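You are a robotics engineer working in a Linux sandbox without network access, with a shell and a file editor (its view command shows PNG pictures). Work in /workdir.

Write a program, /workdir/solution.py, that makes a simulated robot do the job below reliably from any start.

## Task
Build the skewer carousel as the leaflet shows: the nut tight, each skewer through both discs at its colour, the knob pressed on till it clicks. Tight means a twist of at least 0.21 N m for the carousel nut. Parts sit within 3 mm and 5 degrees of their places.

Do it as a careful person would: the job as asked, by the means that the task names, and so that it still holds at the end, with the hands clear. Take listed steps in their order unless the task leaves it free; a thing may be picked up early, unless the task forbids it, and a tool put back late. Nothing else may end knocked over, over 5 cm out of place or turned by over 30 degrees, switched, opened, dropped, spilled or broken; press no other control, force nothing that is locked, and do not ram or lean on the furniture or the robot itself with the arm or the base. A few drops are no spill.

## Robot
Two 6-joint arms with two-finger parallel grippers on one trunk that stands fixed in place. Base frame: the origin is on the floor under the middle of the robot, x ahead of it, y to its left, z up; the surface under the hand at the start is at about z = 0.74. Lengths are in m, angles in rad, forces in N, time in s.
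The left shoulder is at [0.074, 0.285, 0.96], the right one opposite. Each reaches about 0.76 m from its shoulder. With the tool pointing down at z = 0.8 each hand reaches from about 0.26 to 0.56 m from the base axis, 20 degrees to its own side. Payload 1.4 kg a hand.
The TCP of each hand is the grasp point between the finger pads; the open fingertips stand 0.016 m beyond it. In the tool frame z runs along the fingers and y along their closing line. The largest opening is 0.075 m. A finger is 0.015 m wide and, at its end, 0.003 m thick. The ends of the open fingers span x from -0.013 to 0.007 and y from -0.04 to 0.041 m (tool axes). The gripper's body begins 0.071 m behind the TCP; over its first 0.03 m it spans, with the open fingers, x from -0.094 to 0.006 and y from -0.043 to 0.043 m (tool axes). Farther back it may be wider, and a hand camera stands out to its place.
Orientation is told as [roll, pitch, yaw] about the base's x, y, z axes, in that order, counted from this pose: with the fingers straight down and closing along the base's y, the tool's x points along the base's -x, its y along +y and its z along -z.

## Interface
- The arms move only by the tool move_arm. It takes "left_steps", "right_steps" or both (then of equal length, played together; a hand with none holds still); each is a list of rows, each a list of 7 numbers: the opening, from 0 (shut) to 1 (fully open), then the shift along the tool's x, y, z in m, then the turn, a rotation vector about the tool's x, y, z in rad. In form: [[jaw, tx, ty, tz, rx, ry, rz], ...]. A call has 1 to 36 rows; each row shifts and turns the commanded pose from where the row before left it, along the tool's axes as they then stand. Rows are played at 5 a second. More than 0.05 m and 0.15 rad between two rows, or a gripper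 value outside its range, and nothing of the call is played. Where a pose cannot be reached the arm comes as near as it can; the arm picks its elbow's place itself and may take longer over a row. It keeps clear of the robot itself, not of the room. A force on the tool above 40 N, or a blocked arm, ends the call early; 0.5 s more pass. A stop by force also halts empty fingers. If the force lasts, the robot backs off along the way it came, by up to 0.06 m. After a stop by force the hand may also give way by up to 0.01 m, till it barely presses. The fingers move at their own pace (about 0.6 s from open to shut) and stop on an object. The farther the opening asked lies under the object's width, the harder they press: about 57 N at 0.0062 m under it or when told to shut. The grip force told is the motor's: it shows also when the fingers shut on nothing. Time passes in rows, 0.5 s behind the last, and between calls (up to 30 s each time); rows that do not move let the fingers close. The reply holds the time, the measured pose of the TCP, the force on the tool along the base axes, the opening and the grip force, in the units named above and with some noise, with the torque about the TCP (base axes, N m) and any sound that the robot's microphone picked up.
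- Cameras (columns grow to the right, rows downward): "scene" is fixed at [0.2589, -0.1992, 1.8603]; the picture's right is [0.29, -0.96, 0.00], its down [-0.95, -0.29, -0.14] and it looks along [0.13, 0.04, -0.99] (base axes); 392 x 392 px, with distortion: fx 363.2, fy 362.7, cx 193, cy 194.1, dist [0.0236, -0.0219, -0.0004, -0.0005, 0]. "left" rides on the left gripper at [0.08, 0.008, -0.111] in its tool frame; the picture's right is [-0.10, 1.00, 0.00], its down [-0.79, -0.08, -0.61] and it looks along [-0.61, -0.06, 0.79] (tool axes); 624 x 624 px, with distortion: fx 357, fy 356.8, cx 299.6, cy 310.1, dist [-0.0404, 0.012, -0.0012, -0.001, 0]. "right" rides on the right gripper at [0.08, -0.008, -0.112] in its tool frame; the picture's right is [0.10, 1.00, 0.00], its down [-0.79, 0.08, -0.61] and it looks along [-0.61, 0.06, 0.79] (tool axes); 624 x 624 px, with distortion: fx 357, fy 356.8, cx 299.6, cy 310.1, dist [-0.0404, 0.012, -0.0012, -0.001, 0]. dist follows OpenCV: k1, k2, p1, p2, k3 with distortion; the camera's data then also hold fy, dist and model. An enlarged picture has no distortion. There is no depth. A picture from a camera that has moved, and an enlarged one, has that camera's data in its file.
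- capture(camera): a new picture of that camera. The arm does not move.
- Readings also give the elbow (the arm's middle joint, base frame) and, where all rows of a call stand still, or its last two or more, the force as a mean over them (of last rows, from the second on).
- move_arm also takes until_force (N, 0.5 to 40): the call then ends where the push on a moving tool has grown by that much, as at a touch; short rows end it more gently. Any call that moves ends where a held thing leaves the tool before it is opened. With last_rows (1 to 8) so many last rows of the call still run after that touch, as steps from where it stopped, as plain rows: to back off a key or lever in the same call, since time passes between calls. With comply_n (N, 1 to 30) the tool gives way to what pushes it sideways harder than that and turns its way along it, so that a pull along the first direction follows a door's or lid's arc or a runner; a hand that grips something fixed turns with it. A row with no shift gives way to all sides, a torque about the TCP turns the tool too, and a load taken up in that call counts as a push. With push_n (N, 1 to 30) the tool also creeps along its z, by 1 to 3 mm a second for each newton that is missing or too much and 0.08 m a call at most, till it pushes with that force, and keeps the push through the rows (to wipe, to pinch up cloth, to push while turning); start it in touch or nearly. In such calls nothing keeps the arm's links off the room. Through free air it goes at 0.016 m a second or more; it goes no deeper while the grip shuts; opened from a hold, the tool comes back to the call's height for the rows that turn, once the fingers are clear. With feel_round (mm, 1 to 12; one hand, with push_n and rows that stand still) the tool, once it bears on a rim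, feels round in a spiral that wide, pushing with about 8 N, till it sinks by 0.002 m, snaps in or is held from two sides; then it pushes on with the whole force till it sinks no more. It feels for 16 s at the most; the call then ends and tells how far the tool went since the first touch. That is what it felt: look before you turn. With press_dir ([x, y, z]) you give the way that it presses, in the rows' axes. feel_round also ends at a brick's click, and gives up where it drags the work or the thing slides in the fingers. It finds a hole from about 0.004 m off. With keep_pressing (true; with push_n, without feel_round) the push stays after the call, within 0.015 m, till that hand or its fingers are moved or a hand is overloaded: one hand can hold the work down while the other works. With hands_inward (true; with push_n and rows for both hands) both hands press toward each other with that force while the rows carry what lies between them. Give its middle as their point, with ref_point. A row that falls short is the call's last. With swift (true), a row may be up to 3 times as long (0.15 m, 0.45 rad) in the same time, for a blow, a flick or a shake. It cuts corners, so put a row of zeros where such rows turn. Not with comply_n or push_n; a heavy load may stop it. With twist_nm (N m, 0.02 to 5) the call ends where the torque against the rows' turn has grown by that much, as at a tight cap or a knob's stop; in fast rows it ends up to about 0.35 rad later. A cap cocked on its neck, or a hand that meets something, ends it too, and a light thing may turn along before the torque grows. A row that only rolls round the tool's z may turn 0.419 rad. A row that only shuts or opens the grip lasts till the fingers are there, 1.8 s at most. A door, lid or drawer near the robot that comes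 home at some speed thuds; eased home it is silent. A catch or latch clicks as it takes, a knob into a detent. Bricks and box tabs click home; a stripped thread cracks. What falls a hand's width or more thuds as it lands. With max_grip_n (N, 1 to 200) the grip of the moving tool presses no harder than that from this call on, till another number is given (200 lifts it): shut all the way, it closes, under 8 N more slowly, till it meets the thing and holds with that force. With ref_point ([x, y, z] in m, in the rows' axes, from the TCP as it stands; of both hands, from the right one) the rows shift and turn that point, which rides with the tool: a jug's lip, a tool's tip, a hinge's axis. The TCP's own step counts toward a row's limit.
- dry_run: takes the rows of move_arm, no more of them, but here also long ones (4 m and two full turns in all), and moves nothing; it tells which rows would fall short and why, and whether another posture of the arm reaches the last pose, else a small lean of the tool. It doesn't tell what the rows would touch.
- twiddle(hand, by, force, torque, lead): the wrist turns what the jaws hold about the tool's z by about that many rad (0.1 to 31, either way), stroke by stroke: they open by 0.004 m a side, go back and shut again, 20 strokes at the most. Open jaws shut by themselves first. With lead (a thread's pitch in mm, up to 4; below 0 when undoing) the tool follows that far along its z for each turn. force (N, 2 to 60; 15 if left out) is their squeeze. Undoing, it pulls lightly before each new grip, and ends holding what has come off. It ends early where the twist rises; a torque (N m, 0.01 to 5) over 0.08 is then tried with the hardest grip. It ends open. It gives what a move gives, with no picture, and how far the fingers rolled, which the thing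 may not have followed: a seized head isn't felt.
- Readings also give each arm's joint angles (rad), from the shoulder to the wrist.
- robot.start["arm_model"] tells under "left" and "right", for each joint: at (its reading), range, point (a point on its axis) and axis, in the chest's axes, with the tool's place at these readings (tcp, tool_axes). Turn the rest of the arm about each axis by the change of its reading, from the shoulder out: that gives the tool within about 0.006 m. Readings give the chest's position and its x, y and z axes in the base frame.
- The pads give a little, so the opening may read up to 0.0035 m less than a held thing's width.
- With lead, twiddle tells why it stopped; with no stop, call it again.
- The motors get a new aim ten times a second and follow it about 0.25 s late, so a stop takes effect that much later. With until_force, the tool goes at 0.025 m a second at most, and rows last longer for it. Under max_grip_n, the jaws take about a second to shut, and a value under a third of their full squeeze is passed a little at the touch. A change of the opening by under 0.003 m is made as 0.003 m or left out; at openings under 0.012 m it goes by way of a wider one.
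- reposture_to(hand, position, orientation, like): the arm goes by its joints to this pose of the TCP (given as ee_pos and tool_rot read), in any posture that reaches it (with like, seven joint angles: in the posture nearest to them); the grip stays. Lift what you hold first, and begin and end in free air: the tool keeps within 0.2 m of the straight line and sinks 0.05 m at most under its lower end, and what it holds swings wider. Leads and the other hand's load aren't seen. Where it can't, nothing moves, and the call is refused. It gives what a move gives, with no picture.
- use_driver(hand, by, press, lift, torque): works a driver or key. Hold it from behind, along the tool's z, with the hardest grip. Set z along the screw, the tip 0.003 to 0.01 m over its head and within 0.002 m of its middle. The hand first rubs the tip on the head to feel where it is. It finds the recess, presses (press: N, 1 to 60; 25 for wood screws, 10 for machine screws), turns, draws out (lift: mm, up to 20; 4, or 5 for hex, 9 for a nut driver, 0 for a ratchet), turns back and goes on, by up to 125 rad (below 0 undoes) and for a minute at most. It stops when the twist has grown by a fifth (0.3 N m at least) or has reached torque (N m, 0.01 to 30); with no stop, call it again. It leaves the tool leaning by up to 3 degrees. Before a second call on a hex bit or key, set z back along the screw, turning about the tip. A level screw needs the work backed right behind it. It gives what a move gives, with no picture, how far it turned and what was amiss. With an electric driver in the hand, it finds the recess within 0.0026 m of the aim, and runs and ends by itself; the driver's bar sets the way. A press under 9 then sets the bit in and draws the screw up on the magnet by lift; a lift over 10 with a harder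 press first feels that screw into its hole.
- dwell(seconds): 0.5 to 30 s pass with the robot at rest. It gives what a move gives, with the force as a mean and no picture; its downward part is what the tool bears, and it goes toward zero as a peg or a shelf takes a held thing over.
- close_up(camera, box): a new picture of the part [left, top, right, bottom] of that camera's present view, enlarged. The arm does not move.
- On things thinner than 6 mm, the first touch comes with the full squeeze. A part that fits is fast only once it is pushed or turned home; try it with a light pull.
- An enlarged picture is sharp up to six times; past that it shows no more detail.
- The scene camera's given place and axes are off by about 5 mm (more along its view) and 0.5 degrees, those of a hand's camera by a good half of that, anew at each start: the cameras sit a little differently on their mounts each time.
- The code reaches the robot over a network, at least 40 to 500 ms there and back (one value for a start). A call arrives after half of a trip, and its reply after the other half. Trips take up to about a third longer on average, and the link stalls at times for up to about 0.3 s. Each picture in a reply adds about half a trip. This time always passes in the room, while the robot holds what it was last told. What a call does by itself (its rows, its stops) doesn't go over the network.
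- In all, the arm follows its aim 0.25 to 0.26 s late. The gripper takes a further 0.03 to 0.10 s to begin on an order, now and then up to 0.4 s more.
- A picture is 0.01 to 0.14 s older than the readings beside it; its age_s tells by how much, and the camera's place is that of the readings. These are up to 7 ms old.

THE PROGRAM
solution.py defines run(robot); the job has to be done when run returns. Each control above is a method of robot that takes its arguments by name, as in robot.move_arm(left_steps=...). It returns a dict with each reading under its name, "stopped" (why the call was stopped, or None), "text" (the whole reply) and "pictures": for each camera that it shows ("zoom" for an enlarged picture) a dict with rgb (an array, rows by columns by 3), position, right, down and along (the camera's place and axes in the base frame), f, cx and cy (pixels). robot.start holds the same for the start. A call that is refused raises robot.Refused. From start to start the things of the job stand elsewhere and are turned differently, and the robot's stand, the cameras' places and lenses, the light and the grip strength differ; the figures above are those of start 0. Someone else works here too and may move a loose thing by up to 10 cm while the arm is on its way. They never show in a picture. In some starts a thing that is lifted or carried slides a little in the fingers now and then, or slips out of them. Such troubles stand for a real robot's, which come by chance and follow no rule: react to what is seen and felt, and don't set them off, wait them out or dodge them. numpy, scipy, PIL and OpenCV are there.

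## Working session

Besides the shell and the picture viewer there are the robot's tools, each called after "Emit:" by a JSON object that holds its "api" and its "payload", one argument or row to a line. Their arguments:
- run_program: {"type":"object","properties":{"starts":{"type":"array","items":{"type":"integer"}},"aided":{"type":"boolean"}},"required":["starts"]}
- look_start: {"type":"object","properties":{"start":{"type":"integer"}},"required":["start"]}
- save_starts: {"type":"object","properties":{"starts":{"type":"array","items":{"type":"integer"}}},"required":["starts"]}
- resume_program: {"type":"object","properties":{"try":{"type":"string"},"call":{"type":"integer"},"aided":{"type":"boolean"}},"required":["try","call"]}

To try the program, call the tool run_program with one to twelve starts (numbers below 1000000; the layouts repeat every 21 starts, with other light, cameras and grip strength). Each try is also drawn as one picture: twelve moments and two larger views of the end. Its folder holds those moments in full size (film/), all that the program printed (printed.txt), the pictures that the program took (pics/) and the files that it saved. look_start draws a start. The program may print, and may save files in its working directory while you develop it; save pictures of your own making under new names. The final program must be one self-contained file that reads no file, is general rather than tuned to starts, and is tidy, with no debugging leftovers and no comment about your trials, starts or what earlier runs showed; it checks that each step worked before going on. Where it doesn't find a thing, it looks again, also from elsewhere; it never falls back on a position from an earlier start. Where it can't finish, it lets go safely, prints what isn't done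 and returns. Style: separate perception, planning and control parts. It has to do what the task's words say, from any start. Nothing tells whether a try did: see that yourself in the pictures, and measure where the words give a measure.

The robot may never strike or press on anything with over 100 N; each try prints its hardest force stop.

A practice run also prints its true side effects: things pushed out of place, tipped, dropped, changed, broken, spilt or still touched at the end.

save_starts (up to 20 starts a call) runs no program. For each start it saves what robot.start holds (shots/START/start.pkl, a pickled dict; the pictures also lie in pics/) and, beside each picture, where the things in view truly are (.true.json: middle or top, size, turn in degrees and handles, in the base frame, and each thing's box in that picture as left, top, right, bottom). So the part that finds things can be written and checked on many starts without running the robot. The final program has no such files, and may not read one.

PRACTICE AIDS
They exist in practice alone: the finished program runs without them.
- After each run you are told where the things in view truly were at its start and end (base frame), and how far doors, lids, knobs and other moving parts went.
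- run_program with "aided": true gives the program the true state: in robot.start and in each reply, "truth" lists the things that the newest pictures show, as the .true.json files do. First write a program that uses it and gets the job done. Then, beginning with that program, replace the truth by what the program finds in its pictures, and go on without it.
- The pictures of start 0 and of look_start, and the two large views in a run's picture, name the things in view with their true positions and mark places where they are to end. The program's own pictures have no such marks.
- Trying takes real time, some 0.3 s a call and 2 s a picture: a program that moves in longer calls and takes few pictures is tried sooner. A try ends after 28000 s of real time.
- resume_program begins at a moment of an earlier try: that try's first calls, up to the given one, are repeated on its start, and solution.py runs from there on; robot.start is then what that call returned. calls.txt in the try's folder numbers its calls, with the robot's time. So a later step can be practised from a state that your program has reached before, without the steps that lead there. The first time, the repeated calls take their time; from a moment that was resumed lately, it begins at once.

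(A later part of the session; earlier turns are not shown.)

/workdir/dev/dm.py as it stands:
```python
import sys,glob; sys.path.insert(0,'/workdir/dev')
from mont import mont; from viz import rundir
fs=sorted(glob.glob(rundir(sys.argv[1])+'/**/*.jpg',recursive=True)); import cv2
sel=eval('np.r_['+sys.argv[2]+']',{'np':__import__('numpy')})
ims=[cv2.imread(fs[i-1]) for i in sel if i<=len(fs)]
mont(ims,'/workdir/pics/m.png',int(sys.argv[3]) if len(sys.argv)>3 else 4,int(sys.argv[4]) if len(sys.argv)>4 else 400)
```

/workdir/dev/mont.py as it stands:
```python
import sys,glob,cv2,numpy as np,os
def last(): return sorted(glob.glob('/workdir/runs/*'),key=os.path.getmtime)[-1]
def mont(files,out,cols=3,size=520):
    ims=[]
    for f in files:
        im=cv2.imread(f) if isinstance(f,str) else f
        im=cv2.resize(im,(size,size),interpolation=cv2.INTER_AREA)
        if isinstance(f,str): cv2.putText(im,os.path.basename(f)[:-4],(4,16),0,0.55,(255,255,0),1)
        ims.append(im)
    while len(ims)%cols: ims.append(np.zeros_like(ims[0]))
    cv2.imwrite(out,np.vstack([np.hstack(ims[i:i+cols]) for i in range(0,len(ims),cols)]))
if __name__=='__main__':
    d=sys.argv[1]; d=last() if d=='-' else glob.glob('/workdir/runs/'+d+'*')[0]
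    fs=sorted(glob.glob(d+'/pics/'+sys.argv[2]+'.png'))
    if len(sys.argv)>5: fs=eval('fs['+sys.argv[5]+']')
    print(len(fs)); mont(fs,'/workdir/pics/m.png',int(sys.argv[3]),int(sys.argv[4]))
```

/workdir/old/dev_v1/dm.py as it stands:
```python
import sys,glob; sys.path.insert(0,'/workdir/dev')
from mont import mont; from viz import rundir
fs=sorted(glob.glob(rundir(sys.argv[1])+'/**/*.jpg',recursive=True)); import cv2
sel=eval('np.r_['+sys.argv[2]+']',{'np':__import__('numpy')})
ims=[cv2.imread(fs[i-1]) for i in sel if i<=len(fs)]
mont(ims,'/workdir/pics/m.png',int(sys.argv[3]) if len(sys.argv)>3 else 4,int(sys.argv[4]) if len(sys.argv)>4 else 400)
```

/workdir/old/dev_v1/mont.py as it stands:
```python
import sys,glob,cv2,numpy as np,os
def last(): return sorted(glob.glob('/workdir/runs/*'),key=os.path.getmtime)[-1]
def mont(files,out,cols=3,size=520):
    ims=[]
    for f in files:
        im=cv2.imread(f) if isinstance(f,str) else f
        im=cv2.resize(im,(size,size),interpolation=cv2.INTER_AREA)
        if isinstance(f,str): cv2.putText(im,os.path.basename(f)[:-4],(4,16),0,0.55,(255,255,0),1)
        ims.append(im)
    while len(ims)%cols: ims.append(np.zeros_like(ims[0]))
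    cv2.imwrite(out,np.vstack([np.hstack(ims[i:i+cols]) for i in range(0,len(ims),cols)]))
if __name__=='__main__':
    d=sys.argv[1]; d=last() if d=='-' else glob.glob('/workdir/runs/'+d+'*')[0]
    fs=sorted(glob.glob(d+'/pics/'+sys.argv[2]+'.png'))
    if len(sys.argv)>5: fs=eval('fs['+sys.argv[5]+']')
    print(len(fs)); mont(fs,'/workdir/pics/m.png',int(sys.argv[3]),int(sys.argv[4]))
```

```bash
cd /workdir; sed -n '536,581p' runs/031_start0/log.txt | cut -c1-150 | grep -v "sink\|travel"; grep "look foot\|rider" runs/031_start0/log.txt | cut -c1-130 | awk 'NR>3' | sed 's/true tilt 0//' | head -60; python3 dev/dm.py 031_start0 171,172,182,183 4 480
```

```text
pick green skewer right direct cost 0.1 lean 30 at [ 571.7 -438.8  742.2] tilt 2
  [168 c733 r] look green skewer 0.74 tilt 1.6 err [-16.6 -14.   -6.1] yaw -3.5 true tilt 1
  [169 c735 r] look green skewer 0.83 tilt 1.7 err [-15.7 -13.1  -5. ] yaw -3.4 true tilt 1
    c744 r shut off [ 0.3  0.1 -0.9] rot 0.2 F [ 3.8 -0.2  3.2] Mz 0.00 gap 13.7
  [170 c747 r] load green skewer 0.89 tilt 1.9 err [-16.2 -12.5  -5.3] yaw -3.4 true tilt 1 change [-1.1  0.7  0.6] [ 0.3  0.7 -0. ]
  [171 c751 r] look foot 0.66 tilt 0.5 err [-5.7 -6.6 -0.1] yaw -1.0 true tilt 0
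  [172 c753 r] load green skewer 0.73 tilt 0.5 err [-3.4 -5.3  0.2] yaw 26.9 true tilt 1 change [-0.  -0.1  0. ] [-0.  0.  0.]
    c758 r gate off [ 0.4 -0.1 -0.6] rot 0.1 F [1.7 2.6 1.5] Mz 0.02 gap 13.7
BLOCKED at 131.1
  [173 c763 r] load green skewer 0.70 tilt 1.0 err [-4.4 -5.2  0.7] yaw 26.8 true tilt 1 change [ 0.  -0.1  0.1] [ 0.  -0.1 -0. ]
    c765 r gate off [-0.4  0.3 -0.3] rot 0.2 F [-1.5 -1.8 -1.6] Mz 0.00 gap 13.7
BLOCKED at 131.1
  [174 c770 r] load green skewer 0.67 tilt 0.7 err [-3.8 -5.4  0.6] yaw 27.2 true tilt 1 change [-0.  -0.1  0. ] [-0. -0.  0.]
    c772 r gate off [0.3 0.3 0.6] rot 0.2 F [-3.  -3.1 -2.3] Mz 0.04 gap 13.7
BLOCKED at 131.1
  [175 c777 r] load green skewer 0.68 tilt 0.4 err [-4.6 -5.1  0.9] yaw 26.8 true tilt 0 change [-0. -0. -0.] [-0.  0. -0.]
    c781 r gate off [ 0.   0.1 -0.4] rot 0.3 F [-1.7 -2.1 -1.9] Mz 0.01 gap 13.7
BLOCKED at 131.2
  [176 c786 r] load green skewer 0.70 tilt 1.4 err [-4.2 -5.1  0.7] yaw 26.8 true tilt 2 change [ 0.  0. -0.] [0. 0. 0.]
    c791 r gate off [-0.9 -0.3 -1.3] rot 0.4 F [2.7 1.9 1.3] Mz 0.03 gap 13.7
    c793 r gate off [-0.6  0.1  0.3] rot 0.2 F [-0.8  0.1  1.3] Mz -0.02 gap 13.7
release at 33.6 planned 32.4 seat 32.4
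  [177 c799 r] look foot 0.55 tilt 0.1 err [-6.1 -6.6  0.6] yaw -1.1 true tilt 0
  [178 c800 r] rider green skewer 0.65 tilt 0.8 err [-5.3 -5.1  1. ] yaw 25.9 true tilt 0 change [ 0.3  0.3 -0.2] [ 0.3  0.1 -0. ]
DONE 18 put green skewer 4 in call 800 t=605 real 1011
  [7 c38 l] look foot 0.76 tilt 0.2 err [-5.1 -6.6  1.8] yaw -0.6 
  [60 c121 r] look foot 0.82 tilt 1.0 err [-6.9 -8.5  2.3] yaw -0.2 
  [64 c147 r] look foot 0.75 tilt 0.2 err [-5.3 -6.5  3.2] yaw -1.6 
  [66 c166 r] look foot 0.76 tilt 0.4 err [-6.6 -6.1 -0.2] yaw -2.0 
  [67 c167 r] rider drip pan 0.75 tilt 0.3 err [-6.9 -6.6  0.1] yaw -1.5  change [0.  0.  0.1] [-0.  -0.   0.3]
  [71 c181 l] look foot 0.71 tilt 0.4 err [-8.2 -8.6  0.8] yaw -0.2 
  [73 c199 l] look foot 0.71 tilt 0.2 err [-9.5 -9.   0.1] yaw 1.0 
  [74 c200 l] rider short spacer 0.76 tilt 0.1 err [-8.8 -8.7 -0. ] yaw -1.5  change [ 0.4 -0.4 -0.1] [-0.1 -0.  -1.7]
  [78 c217 l] look foot 0.78 tilt 0.3 err [-7.1 -6.8  0.6] yaw 0.4 
  [80 c240 l] look foot 0.80 tilt 0.3 err [-8.9 -7.3  0.3] yaw -3.8 
  [81 c241 l] rider silver disc 0.79 tilt 0.3 err [-8.8 -7.3  0.3] yaw -1.2  change [ 0.  -0.1  0. ] [-0.1  0.   0.7]
  [85 c256 l] look foot 0.71 tilt 0.3 err [-7.5 -6.1  1. ] yaw -0.6 
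  [87 c274 l] look foot 0.71 tilt 0.3 err [-7.5 -6.7 -0.4] yaw 0.4 
  [88 c275 l] rider long spacer 0.68 tilt 0.3 err [-7.9 -6.6  0. ] yaw -1.3  change [-0.3 -0.1  0.3] [-0.3 -0.1 -0.8]
  [92 c290 l] look foot 0.72 tilt 0.2 err [-6.7 -7.   0.1] yaw 0.0 
  [94 c308 l] look foot 0.69 tilt 0.3 err [-8.4 -7.2 -0.5] yaw -2.2 
  [95 c309 l] rider black disc 0.77 tilt 0.2 err [-8.  -7.2 -0.4] yaw -1.3  change [ 0.1 -0.1 -0.1] [-0.1 -0.   0.2]
  [99 c329 r] look foot 0.71 tilt 0.2 err [-5.3 -7.4 -0.5] yaw -1.8 
  [101 c344 r] look foot 0.75 tilt 0.2 err [-5.7 -7.3 -0. ] yaw -0.1 
  [102 c345 r] rider brass collar 0.78 tilt 0.3 err [-6.3 -7.3  0.3] yaw -1.5  change [-0.7 -0.2  0.2] [-0.2  0.  -1.3]
  [106 c357 r] look foot 0.79 tilt 0.4 err [-7.4 -7.   0.4] yaw -0.1 
  [108 c370 r] look foot 0.79 tilt 0.4 err [-7.1 -6.3 -0.1] yaw -0.1 
  [109 c371 r] rider nut 0.53 tilt 0.6 err [-6.5 -6.3 -0. ] yaw 29.9  change [-0.  -0.1  0.5] [-0.3  0.2  0. ]
  [110 c374 r] look foot 0.77 tilt 0.2 err [-7.  -6.5  0. ] yaw 0.1 
  [111 c375 r] rider nut 0.50 tilt 0.7 err [-6.4 -6.1 -0.1] yaw 30.1  change [0.2 0.1 7.3] [-0.4  0.2  0. ]
  [112 c478 r] look foot 0.83 tilt 0.1 err [-5.6 -6.3 -0.1] yaw -0.6 
  [113 c479 r] rider nut 0.47 tilt 0.4 err [-6.1 -6.  -0.2] yaw -35.6  change [-0.4  0.3 -0.7] [-0.4 -0.1 -0. ]
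  [114 c481 r] look foot 0.72 tilt 0.2 err [-7.3 -6.1  0.7] yaw -1.0 
  [115 c482 r] rider silver disc 0.75 tilt 0.2 err [-7.2 -6.3  0.9] yaw -1.7  change [-0.1 -0.   0.3] [ 0.   0.  -0.8]
  [119 c497 r] look foot 0.84 tilt 0.3 err [-6.8 -7.6 -1.5] yaw -0.8 
  [121 c517 r] look foot 0.74 tilt 0.4 err [-7.4 -7.5 -0.9] yaw -0.9 
  [122 c518 r] rider red skewer 0.59 tilt 0.8 err [-6.7 -8.6 -1. ] yaw 27.1  change [ 0.5  0.3 -0.5] [0.1 0.2 0. ]
  [126 c531 r] look foot 0.79 tilt 0.2 err [-7.  -7.4 -1.1] yaw -0.8 
  [128 c549 r] look foot 0.73 tilt 0.3 err [-6.9 -7.2 -0.4] yaw -0.9 
  [129 c550 r] rider red skewer 0.51 tilt 0.5 err [-8.8 -6.9  0.4] yaw 27.1  change [ 0.7 -0.7  0.1] [ 0.1 -0.2 -0. ]
  [133 c563 r] look foot 0.72 tilt 0.3 err [-6.7 -6.2  0.4] yaw -0.6 
  [135 c579 r] look foot 0.67 tilt 0.4 err [-7.3 -6.3  0. ] yaw -0.8 
  [136 c580 r] rider red skewer 0.60 tilt 0.5 err [-5.1 -5.   0.2] yaw 11.2  change [ 0.1  0.4 -0.4] [ 0.1 -0.2  0. ]
  [140 c595 r] look foot 0.66 tilt 0.3 err [-5.1 -6.9 -0.6] yaw -1.1 
  [142 c610 r] look foot 0.70 tilt 0.2 err [-6.7 -6.4  0.7] yaw -0.9 
  [143 c611 r] rider red skewer 0.59 tilt 1.2 err [-7.1 -4.8  1.9] yaw 11.1  change [ 1.  -0.2  0.8] [ 0.5 -0.4 -0. ]
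  [147 c628 r] look foot 0.72 tilt 0.5 err [-6.5 -8.2 -1.5] yaw -0.9 
  [149 c645 r] look foot 0.62 tilt 0.3 err [-7.8 -6.7 -0.6] yaw -0.9 
  [150 c646 r] rider green skewer 0.61 tilt 0.4 err [-9.5 -7.6  0. ] yaw 42.1  change [ 0.6 -0.1  0.1] [ 0.4 -0.2 -0. ]
  [154 c661 r] look foot 0.69 tilt 0.4 err [-6.2 -7.5 -1. ] yaw -0.9 
  [157 c688 r] look foot 0.56 tilt 0.4 err [-6.9 -7.2 -0.2] yaw -1.0 
  [158 c689 r] rider green skewer 0.07 tilt 0.3 err [-5.2 -7.7  7.1] yaw 27.0  change [ 0.  -0.1  7.1] [ 0.2  0.1 -0. ]
  [159 c691 r] look foot 0.57 tilt 0.5 err [-7.3 -6.9  0. ] yaw -0.8 
  [160 c692 r] rider green skewer 0.62 tilt 0.2 err [-5.1 -7.6 -0.3] yaw 27.1  change [ 0.3  0.  -0.5] [0.5 0.2 0. ]
  [164 c709 r] look foot 0.59 tilt 0.6 err [-6.1 -7.1 -0.5] yaw -0.8 
  [166 c730 r] look foot 0.64 tilt 0.1 err [-6.8 -6.2  0.7] yaw -1.0 
  [167 c731 r] rider green skewer 0.57 tilt 0.6 err [-8.8 -5.1  1.8] yaw 41.0  change [ 1.2 -1.1  0.7] [ 0.  -0.8  0. ]
  [171 c751 r] look foot 0.66 tilt 0.5 err [-5.7 -6.6 -0.1] yaw -1.0 
  [177 c799 r] look foot 0.55 tilt 0.1 err [-6.1 -6.6  0.6] yaw -1.1 
  [178 c800 r] rider green skewer 0.65 tilt 0.8 err [-5.3 -5.1  1. ] yaw 25.9  change [ 0.3  0.3 -0.2] [ 0.3  0.1 -0. ]
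  [182 c817 r] look foot 0.49 tilt 0.1 err [-7.6 -5.6 -0.3] yaw -0.8 
  [191 c879 r] look foot 0.48 tilt 0.2 err [-6.5 -6.5 -0.5] yaw -0.9 
```

View /workdir/pics/m.png

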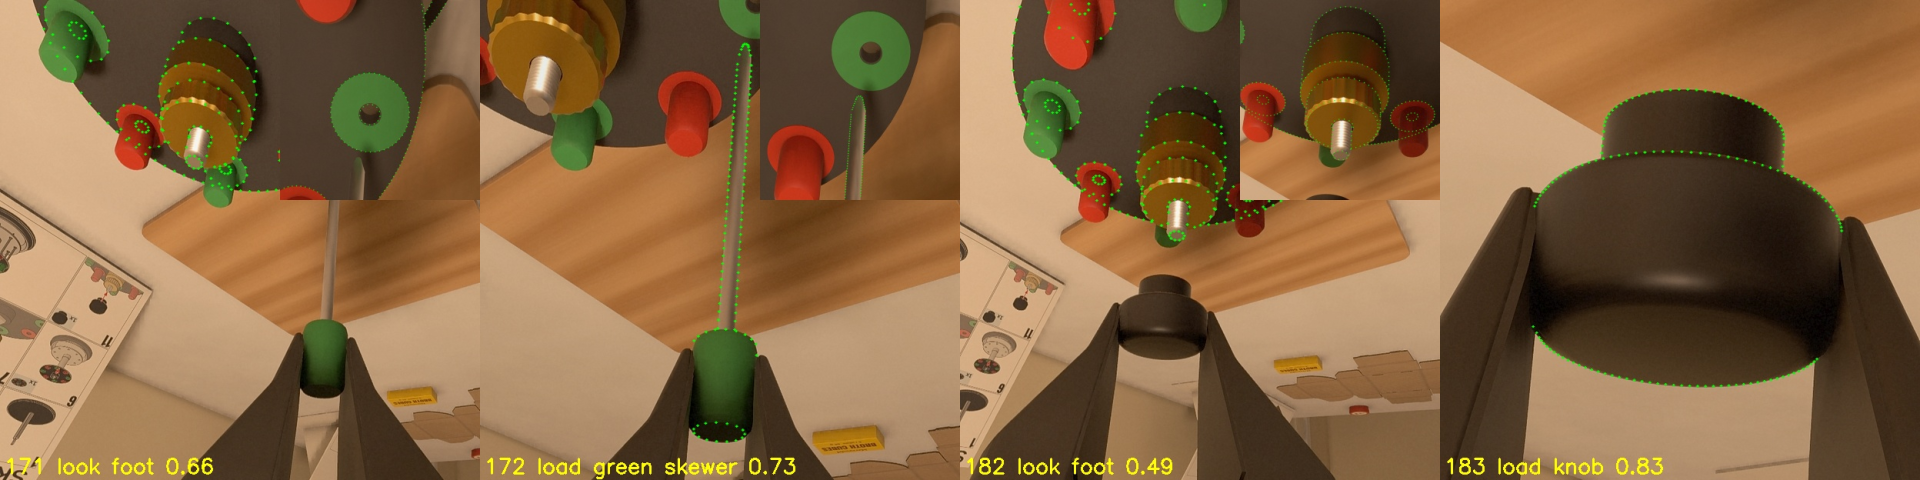

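```bash
cd /workdir; ls; wc -l src/*.py dev/*.py; cat src/h_plan.py
```

```text
dev
old
pics
runs
shots
solution.py
src
start0
   127 src/a_geometry.py
    74 src/b_arm.py
   322 src/c_fit.py
   169 src/d_parts.py
   172 src/e_map.py
   144 src/f_search.py
   169 src/g_eyes.py
   391 src/h_plan.py
   165 src/i_hand.py
   143 src/j_scout.py
   294 src/k_handling.py
   175 src/l_job.py
     5 dev/build.py
    16 dev/col.py
     7 dev/crop.py
    87 dev/dbg.py
     6 dev/dm.py
    13 dev/dry.py
    14 dev/dry2.py
    43 dev/fingers.py
     8 dev/gl.py
    40 dev/kinfit.py
    27 dev/kinfit2.py
    90 dev/lib.py
    63 dev/measure.py
    14 dev/measure2.py
    16 dev/mont.py
    16 dev/ortho.py
    55 dev/prof.py
    27 dev/quick.py
    12 dev/reach.py
     7 dev/t.py
    13 dev/t_fric.py
    18 dev/t_long.py
    29 dev/t_search.py
    14 dev/viz.py
    30 dev/x1.py
    72 dev/x2.py
    29 dev/x3.py
    17 dev/x4.py
    22 dev/x5.py
  3155 total


# ======================================================================================
# Planning: room for the hand, viewpoints, grasps and routes
# ======================================================================================

HOVER = 60 * MM
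RETREAT = shift(z=-45 * MM)


def jaw_room(part):
    """The opening with which the fingers pass a part."""
    return 2 * part.band[0] + 14 * MM


def grasps(part):
    """Tool poses, in the part's frame, that have its axis across the pads; and what each shallow one costs."""
    _, bottom, top = part.band
    poses, costs = [], []
    for lean in np.arange(-60 if part.flat else -175, 61 if part.flat else 181, 5) * DEG:
        sine, cosine = math.sin(lean), math.cos(lean)
        drop = 5 * MM * abs(cosine) + max(4.5 * MM * sine, -9 * MM * sine)
        for rise in (0, 2.5 * MM, 5 * MM):
            depth = min(top - bottom - 2.2 * MM - drop, 12 * MM) - rise
            if depth > 0.5 * MM:
                T = tool_pose((top - depth if cosine > -0.01 else bottom + depth) * UP, 0, lean) @ pose(p=-PAD)
                poses += [pose(rot_z(yaw * DEG)) @ T for yaw in range(0, 360, 10)]
                costs += [rise / (3 * MM)] * 36
    return np.array(poses), np.array(costs)


def raised(poses, lifts):
    """Each pose at each of these heights above itself, along a new axis."""
    return np.array([shift(z=lift) for lift in lifts]) @ np.asarray(poses)[..., None, :, :]


def backed(poses, lifts):
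    """The same, but square to the closing line, so that the open fingers stay beside what is between them."""
    closing = np.asarray(poses)[..., :3, 1]
    run = raised(poses, np.zeros(len(lifts)))
    run[..., :3, 3] += unit(UP - closing * closing[..., 2:])[..., None, :] * np.array(lifts)[:, None]
    return run


def hand_points(poses, opening):
    """Points that fill the hand at these poses, and the room that each of them needs."""
    centres, radii = hand_balls(opening)
    need = radii + np.interp(-centres[:, 2], [-0.01, 0.02, 0.07], [1 * MM, 3 * MM, 6 * MM])
    return centres @ np.swapaxes(poses[..., :3, :3], -1, -2) + poses[..., None, :3, 3], need


def cheapest(bounds, exact, batch=40):
    """Index and cost of the cheapest choice, or None; exact(indices) is asked only where the bounds leave hope."""
    order = np.argsort(bounds)[:np.isfinite(bounds).sum()]
    choice, least = None, np.inf
    for first in range(0, len(order), batch):
        indices = order[first:first + batch]
        if bounds[indices[0]] > least - 0.5:
            break
        costs = exact(indices)
        if costs.min() < least:
            choice, least = indices[costs.argmin()], costs.min()
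    return choice, least


class Gate:
    """A height at which a part may be stopped on its way down, and the step in which to feel for the way."""

    OFFSETS = np.array([(0, 0), (0, 0), (1, 0), (-1, 0), (0, 1), (0, -1), (1, 1), (-1, 1), (-1, -1), (1, -1),
                        (2, 0), (-2, 0)])

    def __init__(self, height, force, aside=0.0, yaw=0.0):
        self.height, self.force, self.aside, self.yaw = height, force, aside, yaw

    def corrections(self, hold):
        """Errors that the hold may have, the likeliest first. A long part swings about the pads."""
        if self.yaw:
            return [pose(rot_z(k * self.yaw)) for k in (0, 1, -1, 2, -2, 3, -3, 0)]
        closing, pad = hold[1, :3], apply(inverse(hold), PAD)
        offsets = self.aside * self.OFFSETS @ [np.cross(closing, UP), closing]
        if norm(pad) < 0.07:
            return [pose(p=offset) for offset in offsets]
        return [pose(turn_onto(-pad, offset - pad), pad) @ pose(p=-pad) for offset in offsets]


class Destination:
    """Where a part is to go: down the z axis of a place on the foot.

    deep: how low the hand has to bring it at the least. lean: how the fingers had best lean there.
    approached: whether the part has been brought over it since it was last looked for there.
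    """

    def __init__(self, part, foot, place=np.eye(4)):
        self.part, self.foot, self.place, self.approached = part, foot, place, False
        if part in SKEWERS:
            self.gates = [Gate(UPPER_HOLES, 6, aside=2 * MM), Gate(LOWER_HOLES, 6, aside=3 * MM)]
            self.deep, self.lean = part.seat + 6 * MM, 30 * DEG
        elif part.square:
            self.gates = [Gate(STUD_TOP, 6, aside=2.5 * MM), Gate(BAR_TOP, 12, yaw=3 * DEG)]
            self.deep = max(part.seat, 0.141 - part.shape.height)
            self.lean = (50 if part.seat < LOWER_HOLES else 38) * DEG
        else:
            self.gates = [Gate(STUD_TOP, 6, aside=1.2 * MM)]
            self.deep, self.lean = max(part.seat, THREAD_TOP), 25 * DEG
        self.entry = self.gates[0].height
        self.hover = self.entry + 22 * MM
        self.detail = apply(place, ring(0.02, self.entry, 4)) if part in SKEWERS else FOOT.detail

    def runs(self, tools):
        """The tool poses that put the part in, for each grasp and each turn of the part."""
        goals = self.foot.T @ self.place @ self.part.turns
        run = raised(goals @ tools[:, None], (self.deep, self.entry + 4 * MM, self.hover))
        return np.concatenate([run, run[..., :1, :, :] @ RETREAT], -3)

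    def costs(self, runs):
        tool = runs[..., 0, :, :]
        return np.abs(np.arctan2(-tool[..., 2, 0], -tool[..., 2, 2]) - self.lean) / (12 * DEG)


def skewer_place(hole, lower_yaw):
    """The line through one of the eight upper holes and its mate in a lower disc that is turned a little."""
    upper = rot_z(hole * QUARTER / 2) @ [HOLE_CIRCLE, 0, UPPER_HOLES]
    lower = rot_z(hole * QUARTER / 2 + lower_yaw) @ [HOLE_CIRCLE, 0, LOWER_HOLES]
    return pose(turn_onto(UP, upper - lower), upper) @ shift(z=-UPPER_HOLES)


def handy_spot(world, foot, bases):
    """Where to slide the foot so that both arms can work on it; None if it is as well where it stands."""
    here = foot.T[:3, 3]
    steps = np.array([(x, y, 0) for x in np.arange(-0.26, 0.08, 0.01) for y in np.arange(-0.16, 0.16, 0.01)])
    corners = np.vstack([apply(T, body.corners) for body, T in world.fixtures] + [here - [0.05, 0, 0]])
    steps = steps[here[0] + steps[:, 0] >= max(0.35, corners[:, 0].min() + 0.05)]

    def cost(spots):
        far = norm(spots[..., None, :2] - bases[:, :2], axis=-1)
        return np.maximum(far - 0.45, 0).sum(-1) + 0.1 * norm(spots - here, axis=-1)

    def passable(indices):
        ways = np.linspace(0, 1, 9)[:, None] * steps[indices, None]
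        room = world.distance(here + ways[:, :, None] + ring(FOOT.shape.radius, 4 * MM, 36), skip=foot).min(-1)
        return np.where(room.min(1) >= np.minimum(room[:, 0] - MM, 8 * MM), 100 * cost(here + steps[indices]), np.inf)

    choice, least = cheapest(100 * cost(here + steps), passable)
    return upright(here + steps[choice], yaw_of(foot.T)) if least < 100 * (cost(here) - 0.025) else None


def free_spots(world, part):
    """Upright poses on the boards at which the part has room."""
    spots = np.array([(x, y, BOARD) for x, y in itertools.product(*(np.arange(*span, 0.03) for span in WORK_AREA.T))])
    borne = world.distance(spots[:, None] + ring(part.shape.radius + 0.01, -4 * MM, 8)).max(1) < 0
    clear = world.distance(spots + 0.01 * UP, fixtures=False) > part.shape.radius + 0.03
    return [upright(spot) for spot in spots[borne & clear]]


class Planner:
    """Plans for one arm among the things of the map."""

    TRAVEL_ROOM = 12 * MM

    def __init__(self, world, side):
        self.world, self.calibration = world, world.calibrations[side]
        self.linkage = self.calibration.linkage
        self.outward = np.sign(self.linkage.base[1])
        self.solids, self.least_margin, self.least_room = [], 0.07, 0.0

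    def beside(self, solids):
        """This planner, minding these solids too."""
        other = copy.copy(self)
        other.solids = solids
        return other

    def lenient(self):
        """This planner without its reserves, for a plan that is already under way."""
        other = copy.copy(self)
        other.least_margin, other.least_room = 0.01, -1.5 * MM
        return other

    def from_robot(self, X):
        """Distance of points from the robot's stand, its mast and the bases of both arms."""
        stand = corner_distance(X[..., 0] - 0.145, X[..., 2] - 0.865)
        base = np.hypot(X[..., 0] - self.linkage.base[0], np.abs(X[..., 1]) - abs(self.linkage.base[1]))
        return np.min([stand, norm(X[..., :2], axis=-1) - 0.1, corner_distance(base - 0.065, X[..., 2] - 1.0)], 0)

    def room(self, q, opening, load=None):
        """For each set of joint angles, the room that hand, forearm and load have beyond what they need."""
        T, joints, _ = self.linkage.frames(q)
        X, need = hand_points(T, opening)
        if load is not None:
            X = np.concatenate([X, load @ np.swapaxes(T[:, :3, :3], 1, 2) + T[:, None, :3, 3]], 1)
            need = np.r_[need, np.zeros(len(load))]
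        room = (self.from_robot(X) - need).min(1)
        arm = np.array([[0, 0, 1], [0, 1, 0], [0.2, 0.8, 0], [0.4, 0.6, 0], [0.7, 0.3, 0]]) @ joints[:, 2:5]
        X, need = np.concatenate([X, arm], 1), np.r_[need, np.full(5, 0.05)]
        room = np.minimum(room, (X[..., 2] - self.world.floor - need).min(1))
        for body, P in self.world.bodies() + self.solids:
            near = (gap(T, P) < 0.42) & (room > -0.02)
            if near.any():
                room[near] = np.minimum(room[near], (body.distance(apply(inverse(P), X[near])) - need).min(1))
        return room - self.least_room

    def strain(self, runs):
        """Cost of how near each run of poses takes the joints to their ends; infinite beyond them."""
        q = self.linkage.joints(runs)
        margin = self.linkage.margin(q).min(-1)
        cost = np.maximum(0, 1 - margin / 0.35) ** 2 * 2 + 0.25 * (q[..., 0, 4:] ** 2).sum(-1)
        return np.where(margin > self.least_margin, cost, np.inf)

    def crowding(self, runs, opening):
        """Cost of how near each run of poses takes the hand to things; infinite where it would touch."""
        cost = np.zeros(len(runs))
        for q in np.swapaxes(self.linkage.joints(runs), 0, 1):
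            live = np.isfinite(cost)
            if live.any():
                room = self.room(q[live], opening)
                cost[live] += np.where(room > 0, np.maximum(0, 1 - room / (5 * MM)), np.inf) / runs.shape[1]
        return 2 * cost

    def costs(self, runs, opening):
        cost = self.strain(runs)
        live = np.isfinite(cost)
        cost[live] += self.crowding(runs[live], opening)
        return cost

    def best(self, cost, runs, opening):
        """Index of the cheapest run, and its cost; None where there is none."""
        cost = cost + self.strain(runs)
        return cheapest(cost, lambda k: cost[k] + self.crowding(runs[k], opening))

    def rest(self):
        return self.linkage.tool([self.outward * 1.35, -0.15, 1.75, 1.45, 0, 0])

    def outlooks(self, attempt):
        """Poses from which the camera sees the arm's half of the work area; others at each attempt."""
        aside = (0, -0.25, 0.2)[attempt % 3]
        return [tool_pose(self.linkage.base * [1, 1, 0] + rot_z(self.outward * (swing + aside)) @ [far, 0, high],
                          self.outward * (0.6 * swing - aside), lean * DEG)
                for swing, far, high, lean in ((0.3, 0.25, 1.03, 5), (0.2, 0.34, 1.08, 25),
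                                               (-0.5, 0.36, 1.08, 25), (-0.6, 0.3, 1.03, 5))]

    def viewpoint(self, target, bearing, opening, distance=0.21):
        """A pose from which the camera sees a point, turned by about bearing from the arm's own direction."""
        grid = np.array(list(itertools.product(bearing + np.arange(-2, 3) * 15 * DEG, np.arange(5, 40, 10) * DEG,
                                               np.array([14, 22]) * DEG, distance + np.arange(8) * 0.03)))
        poses, costs = [], []
        for yaw, lean, aside, far in grid:
            T = tool_pose((0, 0, 0), heading(target - self.linkage.base) + yaw, lean)
            T[:3, 3] = target - apply(T @ self.calibration.lens, far * np.array([0, -math.sin(aside), math.cos(aside)]))
            poses.append(T)
            costs.append(abs(yaw - bearing) / (12 * DEG) + abs(lean - 20 * DEG) / (25 * DEG) + far / 0.05)
        poses = np.array(poses)
        eyes = (poses @ self.calibration.lens)[:, :3, 3]
        sights = target + (eyes - target)[:, None] * np.linspace(0.3, 1, 25)[:, None]
        blocked = self.world.distance(sights).min(1) < 8 * MM
        choice, cost = self.best(np.array(costs) + 4 * blocked, raised(poses, (0, -self.TRAVEL_ROOM)), opening)
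        return (None if choice is None else poses[choice]), cost

    def placings(self, destination, tools, exact=True):
        """Costs of putting a part in its place, for each grasp and each turn of the part."""
        runs = destination.runs(tools)
        return destination.costs(runs) + (self.costs(runs, jaw_room(destination.part)) if exact else self.strain(runs))

    def pick(self, thing, destination=None):
        """The best grasp by which a thing can be taken and then put in its place, and its cost."""
        tools, cost = grasps(thing.part)
        runs = backed(thing.T @ tools, (0, 0.012, 0.025, HOVER))
        cost = cost + self.strain(runs) + 8 * runs[:, 0, 2, 1] ** 2
        tools, runs, cost = (array[np.isfinite(cost)] for array in (tools, runs, cost))

        def onward(indices, exact):
            return 0.0 if destination is None else self.placings(destination, tools[indices], exact).min(1)

        def total(indices):
            costs = cost[indices] + self.crowding(runs[indices], jaw_room(thing.part))
            live = np.isfinite(costs)
            costs[live] += onward(indices[live], True)
            return costs

        choice, least = cheapest(cost + onward(slice(None), False), total, 16)
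        return (None if choice is None else tools[choice]), least

    def release_height(self, destination, tool):
        """How low a part can be brought; tool is the pose that would have it at height zero."""
        heights = np.r_[np.arange(destination.deep, destination.part.seat, -2 * MM), destination.part.seat]
        poses = raised(tool, heights)
        free = np.isfinite(self.costs(np.stack([poses, poses @ RETREAT], 1), jaw_room(destination.part)))
        return heights[max(0, np.argmin(np.r_[free, False]) - 1)]

    def setting_down(self, part, hold, origin):
        """A tool pose that has the held part back where it came from, or else upright on a free spot."""
        spots = np.array([origin] + free_spots(self.world, part))
        tools = (spots[:, None] @ part.turns).reshape(-1, 4, 4) @ inverse(hold)
        cost = np.repeat(np.r_[0, np.full(len(spots) - 1, 5.0)], len(part.turns))
        choice, _ = self.best(cost, backed(tools, (0, 0.02, HOVER)), jaw_room(part))
        return None if choice is None else tools[choice]

    def hauling(self, foot, goal, opening):
        """A grasp on the foot's shaft by which it can be slid to the goal, and its cost."""
        grid = list(itertools.product(np.arange(0.09, 0.175, 0.01), range(4), np.arange(25, 61, 5) * DEG))
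        tools = np.array([tool_pose(z * UP, k * QUARTER, lean) @ pose(p=-PAD * [1, 0, 0.3]) for z, k, lean in grid])
        runs = np.stack([tools, tools @ RETREAT], 1)
        choice, cost = self.best(np.array(grid)[:, 0] / 0.02 + self.strain(goal @ runs), foot.T @ runs, opening)
        return (None if choice is None else tools[choice]), cost

    def sweep(self, nut):
        """The grasp from which a nut at this pose can be turned far clockwise; how far, and the cost."""
        tools, shallow = grasps(NUT)
        tools = tools[shallow == 0]
        runs = np.concatenate([raised(nut @ tools, (0, THREAD_TOP - NUT.seat)), (nut @ tools @ RETREAT)[:, None]], 1)
        lean = np.arctan2(-tools[:, 2, 0], -tools[:, 2, 2])
        cost = (self.costs(runs, jaw_room(NUT)) + np.abs(lean - 20 * DEG) / (15 * DEG)).reshape(-1, 36)
        steps = np.arange(17)
        means = np.cumsum([np.roll(cost, k, 1).ravel() for k in steps], 0) / (steps[:, None] + 1)
        totals = (means + 100 / np.maximum(steps[:, None], 1))[4:]
        count, choice = np.unravel_index(totals.argmin(), totals.shape)
        return tools[choice], (count + 4) * 10 * DEG, totals.min()

    def meeting(self, giver, part, hold, destination):
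        """How to take a part over from the other arm, given its planner: that arm's pose and this one's grasp."""
        opening, back = jaw_room(part), np.array([shift(z=-d) for d in (0, 0.02, HOVER)])
        tools, cost = grasps(part)
        solids = hand_blocks(opening) + hand_blocks(2 * part.band[0]) + WRIST_AND_CAMERA
        for batch in np.array_split(np.arange(len(tools)), 20):
            X, need = hand_points(hold @ tools[batch], opening)
            room = np.min([(solid.distance(X) - need).min(1) for solid in solids], 0)
            cost[batch] += np.where(room > 0, 2 * np.maximum(0, 1 - room / (8 * MM)), np.inf)
        live = np.flatnonzero(np.isfinite(cost))
        cost[live] += self.placings(destination, tools[live], exact=False).min(1)
        order = np.argsort(cost)[:min(np.isfinite(cost).sum(), 120)]
        tools = tools[order]
        cost = cost[order] + self.placings(destination, tools).min(1)
        offers = np.array([tool_pose(p, -giver.outward * yaw * DEG, lean * DEG) @ pose(rot_z(roll * DEG))
                           for p in itertools.product((0.3, 0.38), (-0.05, 0.05), (1.02, 1.09))
                           for yaw in range(0, 101, 20) for lean in range(30, 121, 15) for roll in range(-90, 91, 30)])
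        effort = giver.strain(offers[:, None] @ back)
        offers, effort = offers[np.isfinite(effort)], effort[np.isfinite(effort)]
        runs = ((offers @ hold)[:, None] @ tools).reshape(-1, 1, 4, 4) @ back
        bounds = (effort[:, None] + cost).ravel() + self.strain(runs)

        def total(k):
            offer = offers[k[0] // len(tools)]
            arm = arm_solids(giver.linkage, giver.linkage.joints(offer), opening)
            return (bounds[k] + self.beside(arm).crowding(runs[k], opening)
                    + giver.crowding((offer @ back)[None], opening))

        choice, _ = cheapest(np.where(bounds < bounds.min(initial=np.inf) + 4, bounds, np.inf), total, 1)
        return (None, None) if choice is None else (offers[choice // len(tools)], tools[choice % len(tools)])

    def leg(self, a, b, step=0.012):
        """Joint angles from a to b, so dense that no point of the hand moves by much more than step."""
        reach = np.array([0.55, 0.55, 0.4, 0.25, 0.2, 0.12])
        return np.linspace(a, b, 2 + int(norm((b - a) * reach) / step))

    def waypoints(self, start, goal):
        """Poses above and behind both ends of a route, and near the arm's base."""
        found, base = [], self.linkage.base * [1, 1, 0]
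        for T in self.linkage.tool(np.array([start, goal])):
            out = unit((T[:3, 3] - base) * [1, 1, 0])
            found += [pose(p=up * UP - back * out) @ T for up, back in ((0.04, 0), (0.1, 0), (0.03, 0.07), (0.1, 0.1))]
            found.append(T @ shift(z=-0.06))
            lean = np.clip(tilt_of(T @ pose(FINGERS_DOWN)), 20 * DEG, 50 * DEG)
            found += [tool_pose(base + far * out + high * UP, heading(out), lean)
                      for far, high in ((0.27, 0.93), (0.3, 1.02), (0.42, 1.0), (0.33, 1.1))]
        q = self.linkage.joints(np.array(found))
        return q[self.linkage.margin(q) > self.least_margin]

    def route(self, start, goal, opening, load=None):
        """Joint angles to pass on the shortest free way from start to goal, or None."""
        nodes = np.vstack([start, goal, self.waypoints(start, goal)])
        room = np.minimum(self.room(nodes, opening, load) - 1 * MM, self.TRAVEL_ROOM)
        lengths = 0.3 * norm(nodes[:, None] - nodes, axis=2) + 0.05
        cramped = np.r_[False, False, room[2:] < min(self.TRAVEL_ROOM, room[:2].max())]
        lengths[cramped], lengths[:, cramped] = 0, 0
        free = set()
        while True:
            before = dijkstra(lengths, indices=1, return_predecessors=True)[1]
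            if before[0] < 0:
                return None
            way = [0]
            while way[-1] != 1:
                way.append(before[way[-1]])
            for a, b in zip(way, way[1:]):
                if (a, b) not in free:
                    leg = self.leg(nodes[a], nodes[b])
                    rise = np.arange(len(leg)) * 1.5 * MM
                    need = np.minimum(self.TRAVEL_ROOM, np.minimum(room[a] + rise, room[b] + rise[::-1]))
                    if (self.room(leg, opening, load) < need).any():
                        lengths[a, b] = lengths[b, a] = 0
                        break
                    free.add((a, b))
            else:
                return nodes[way]
```

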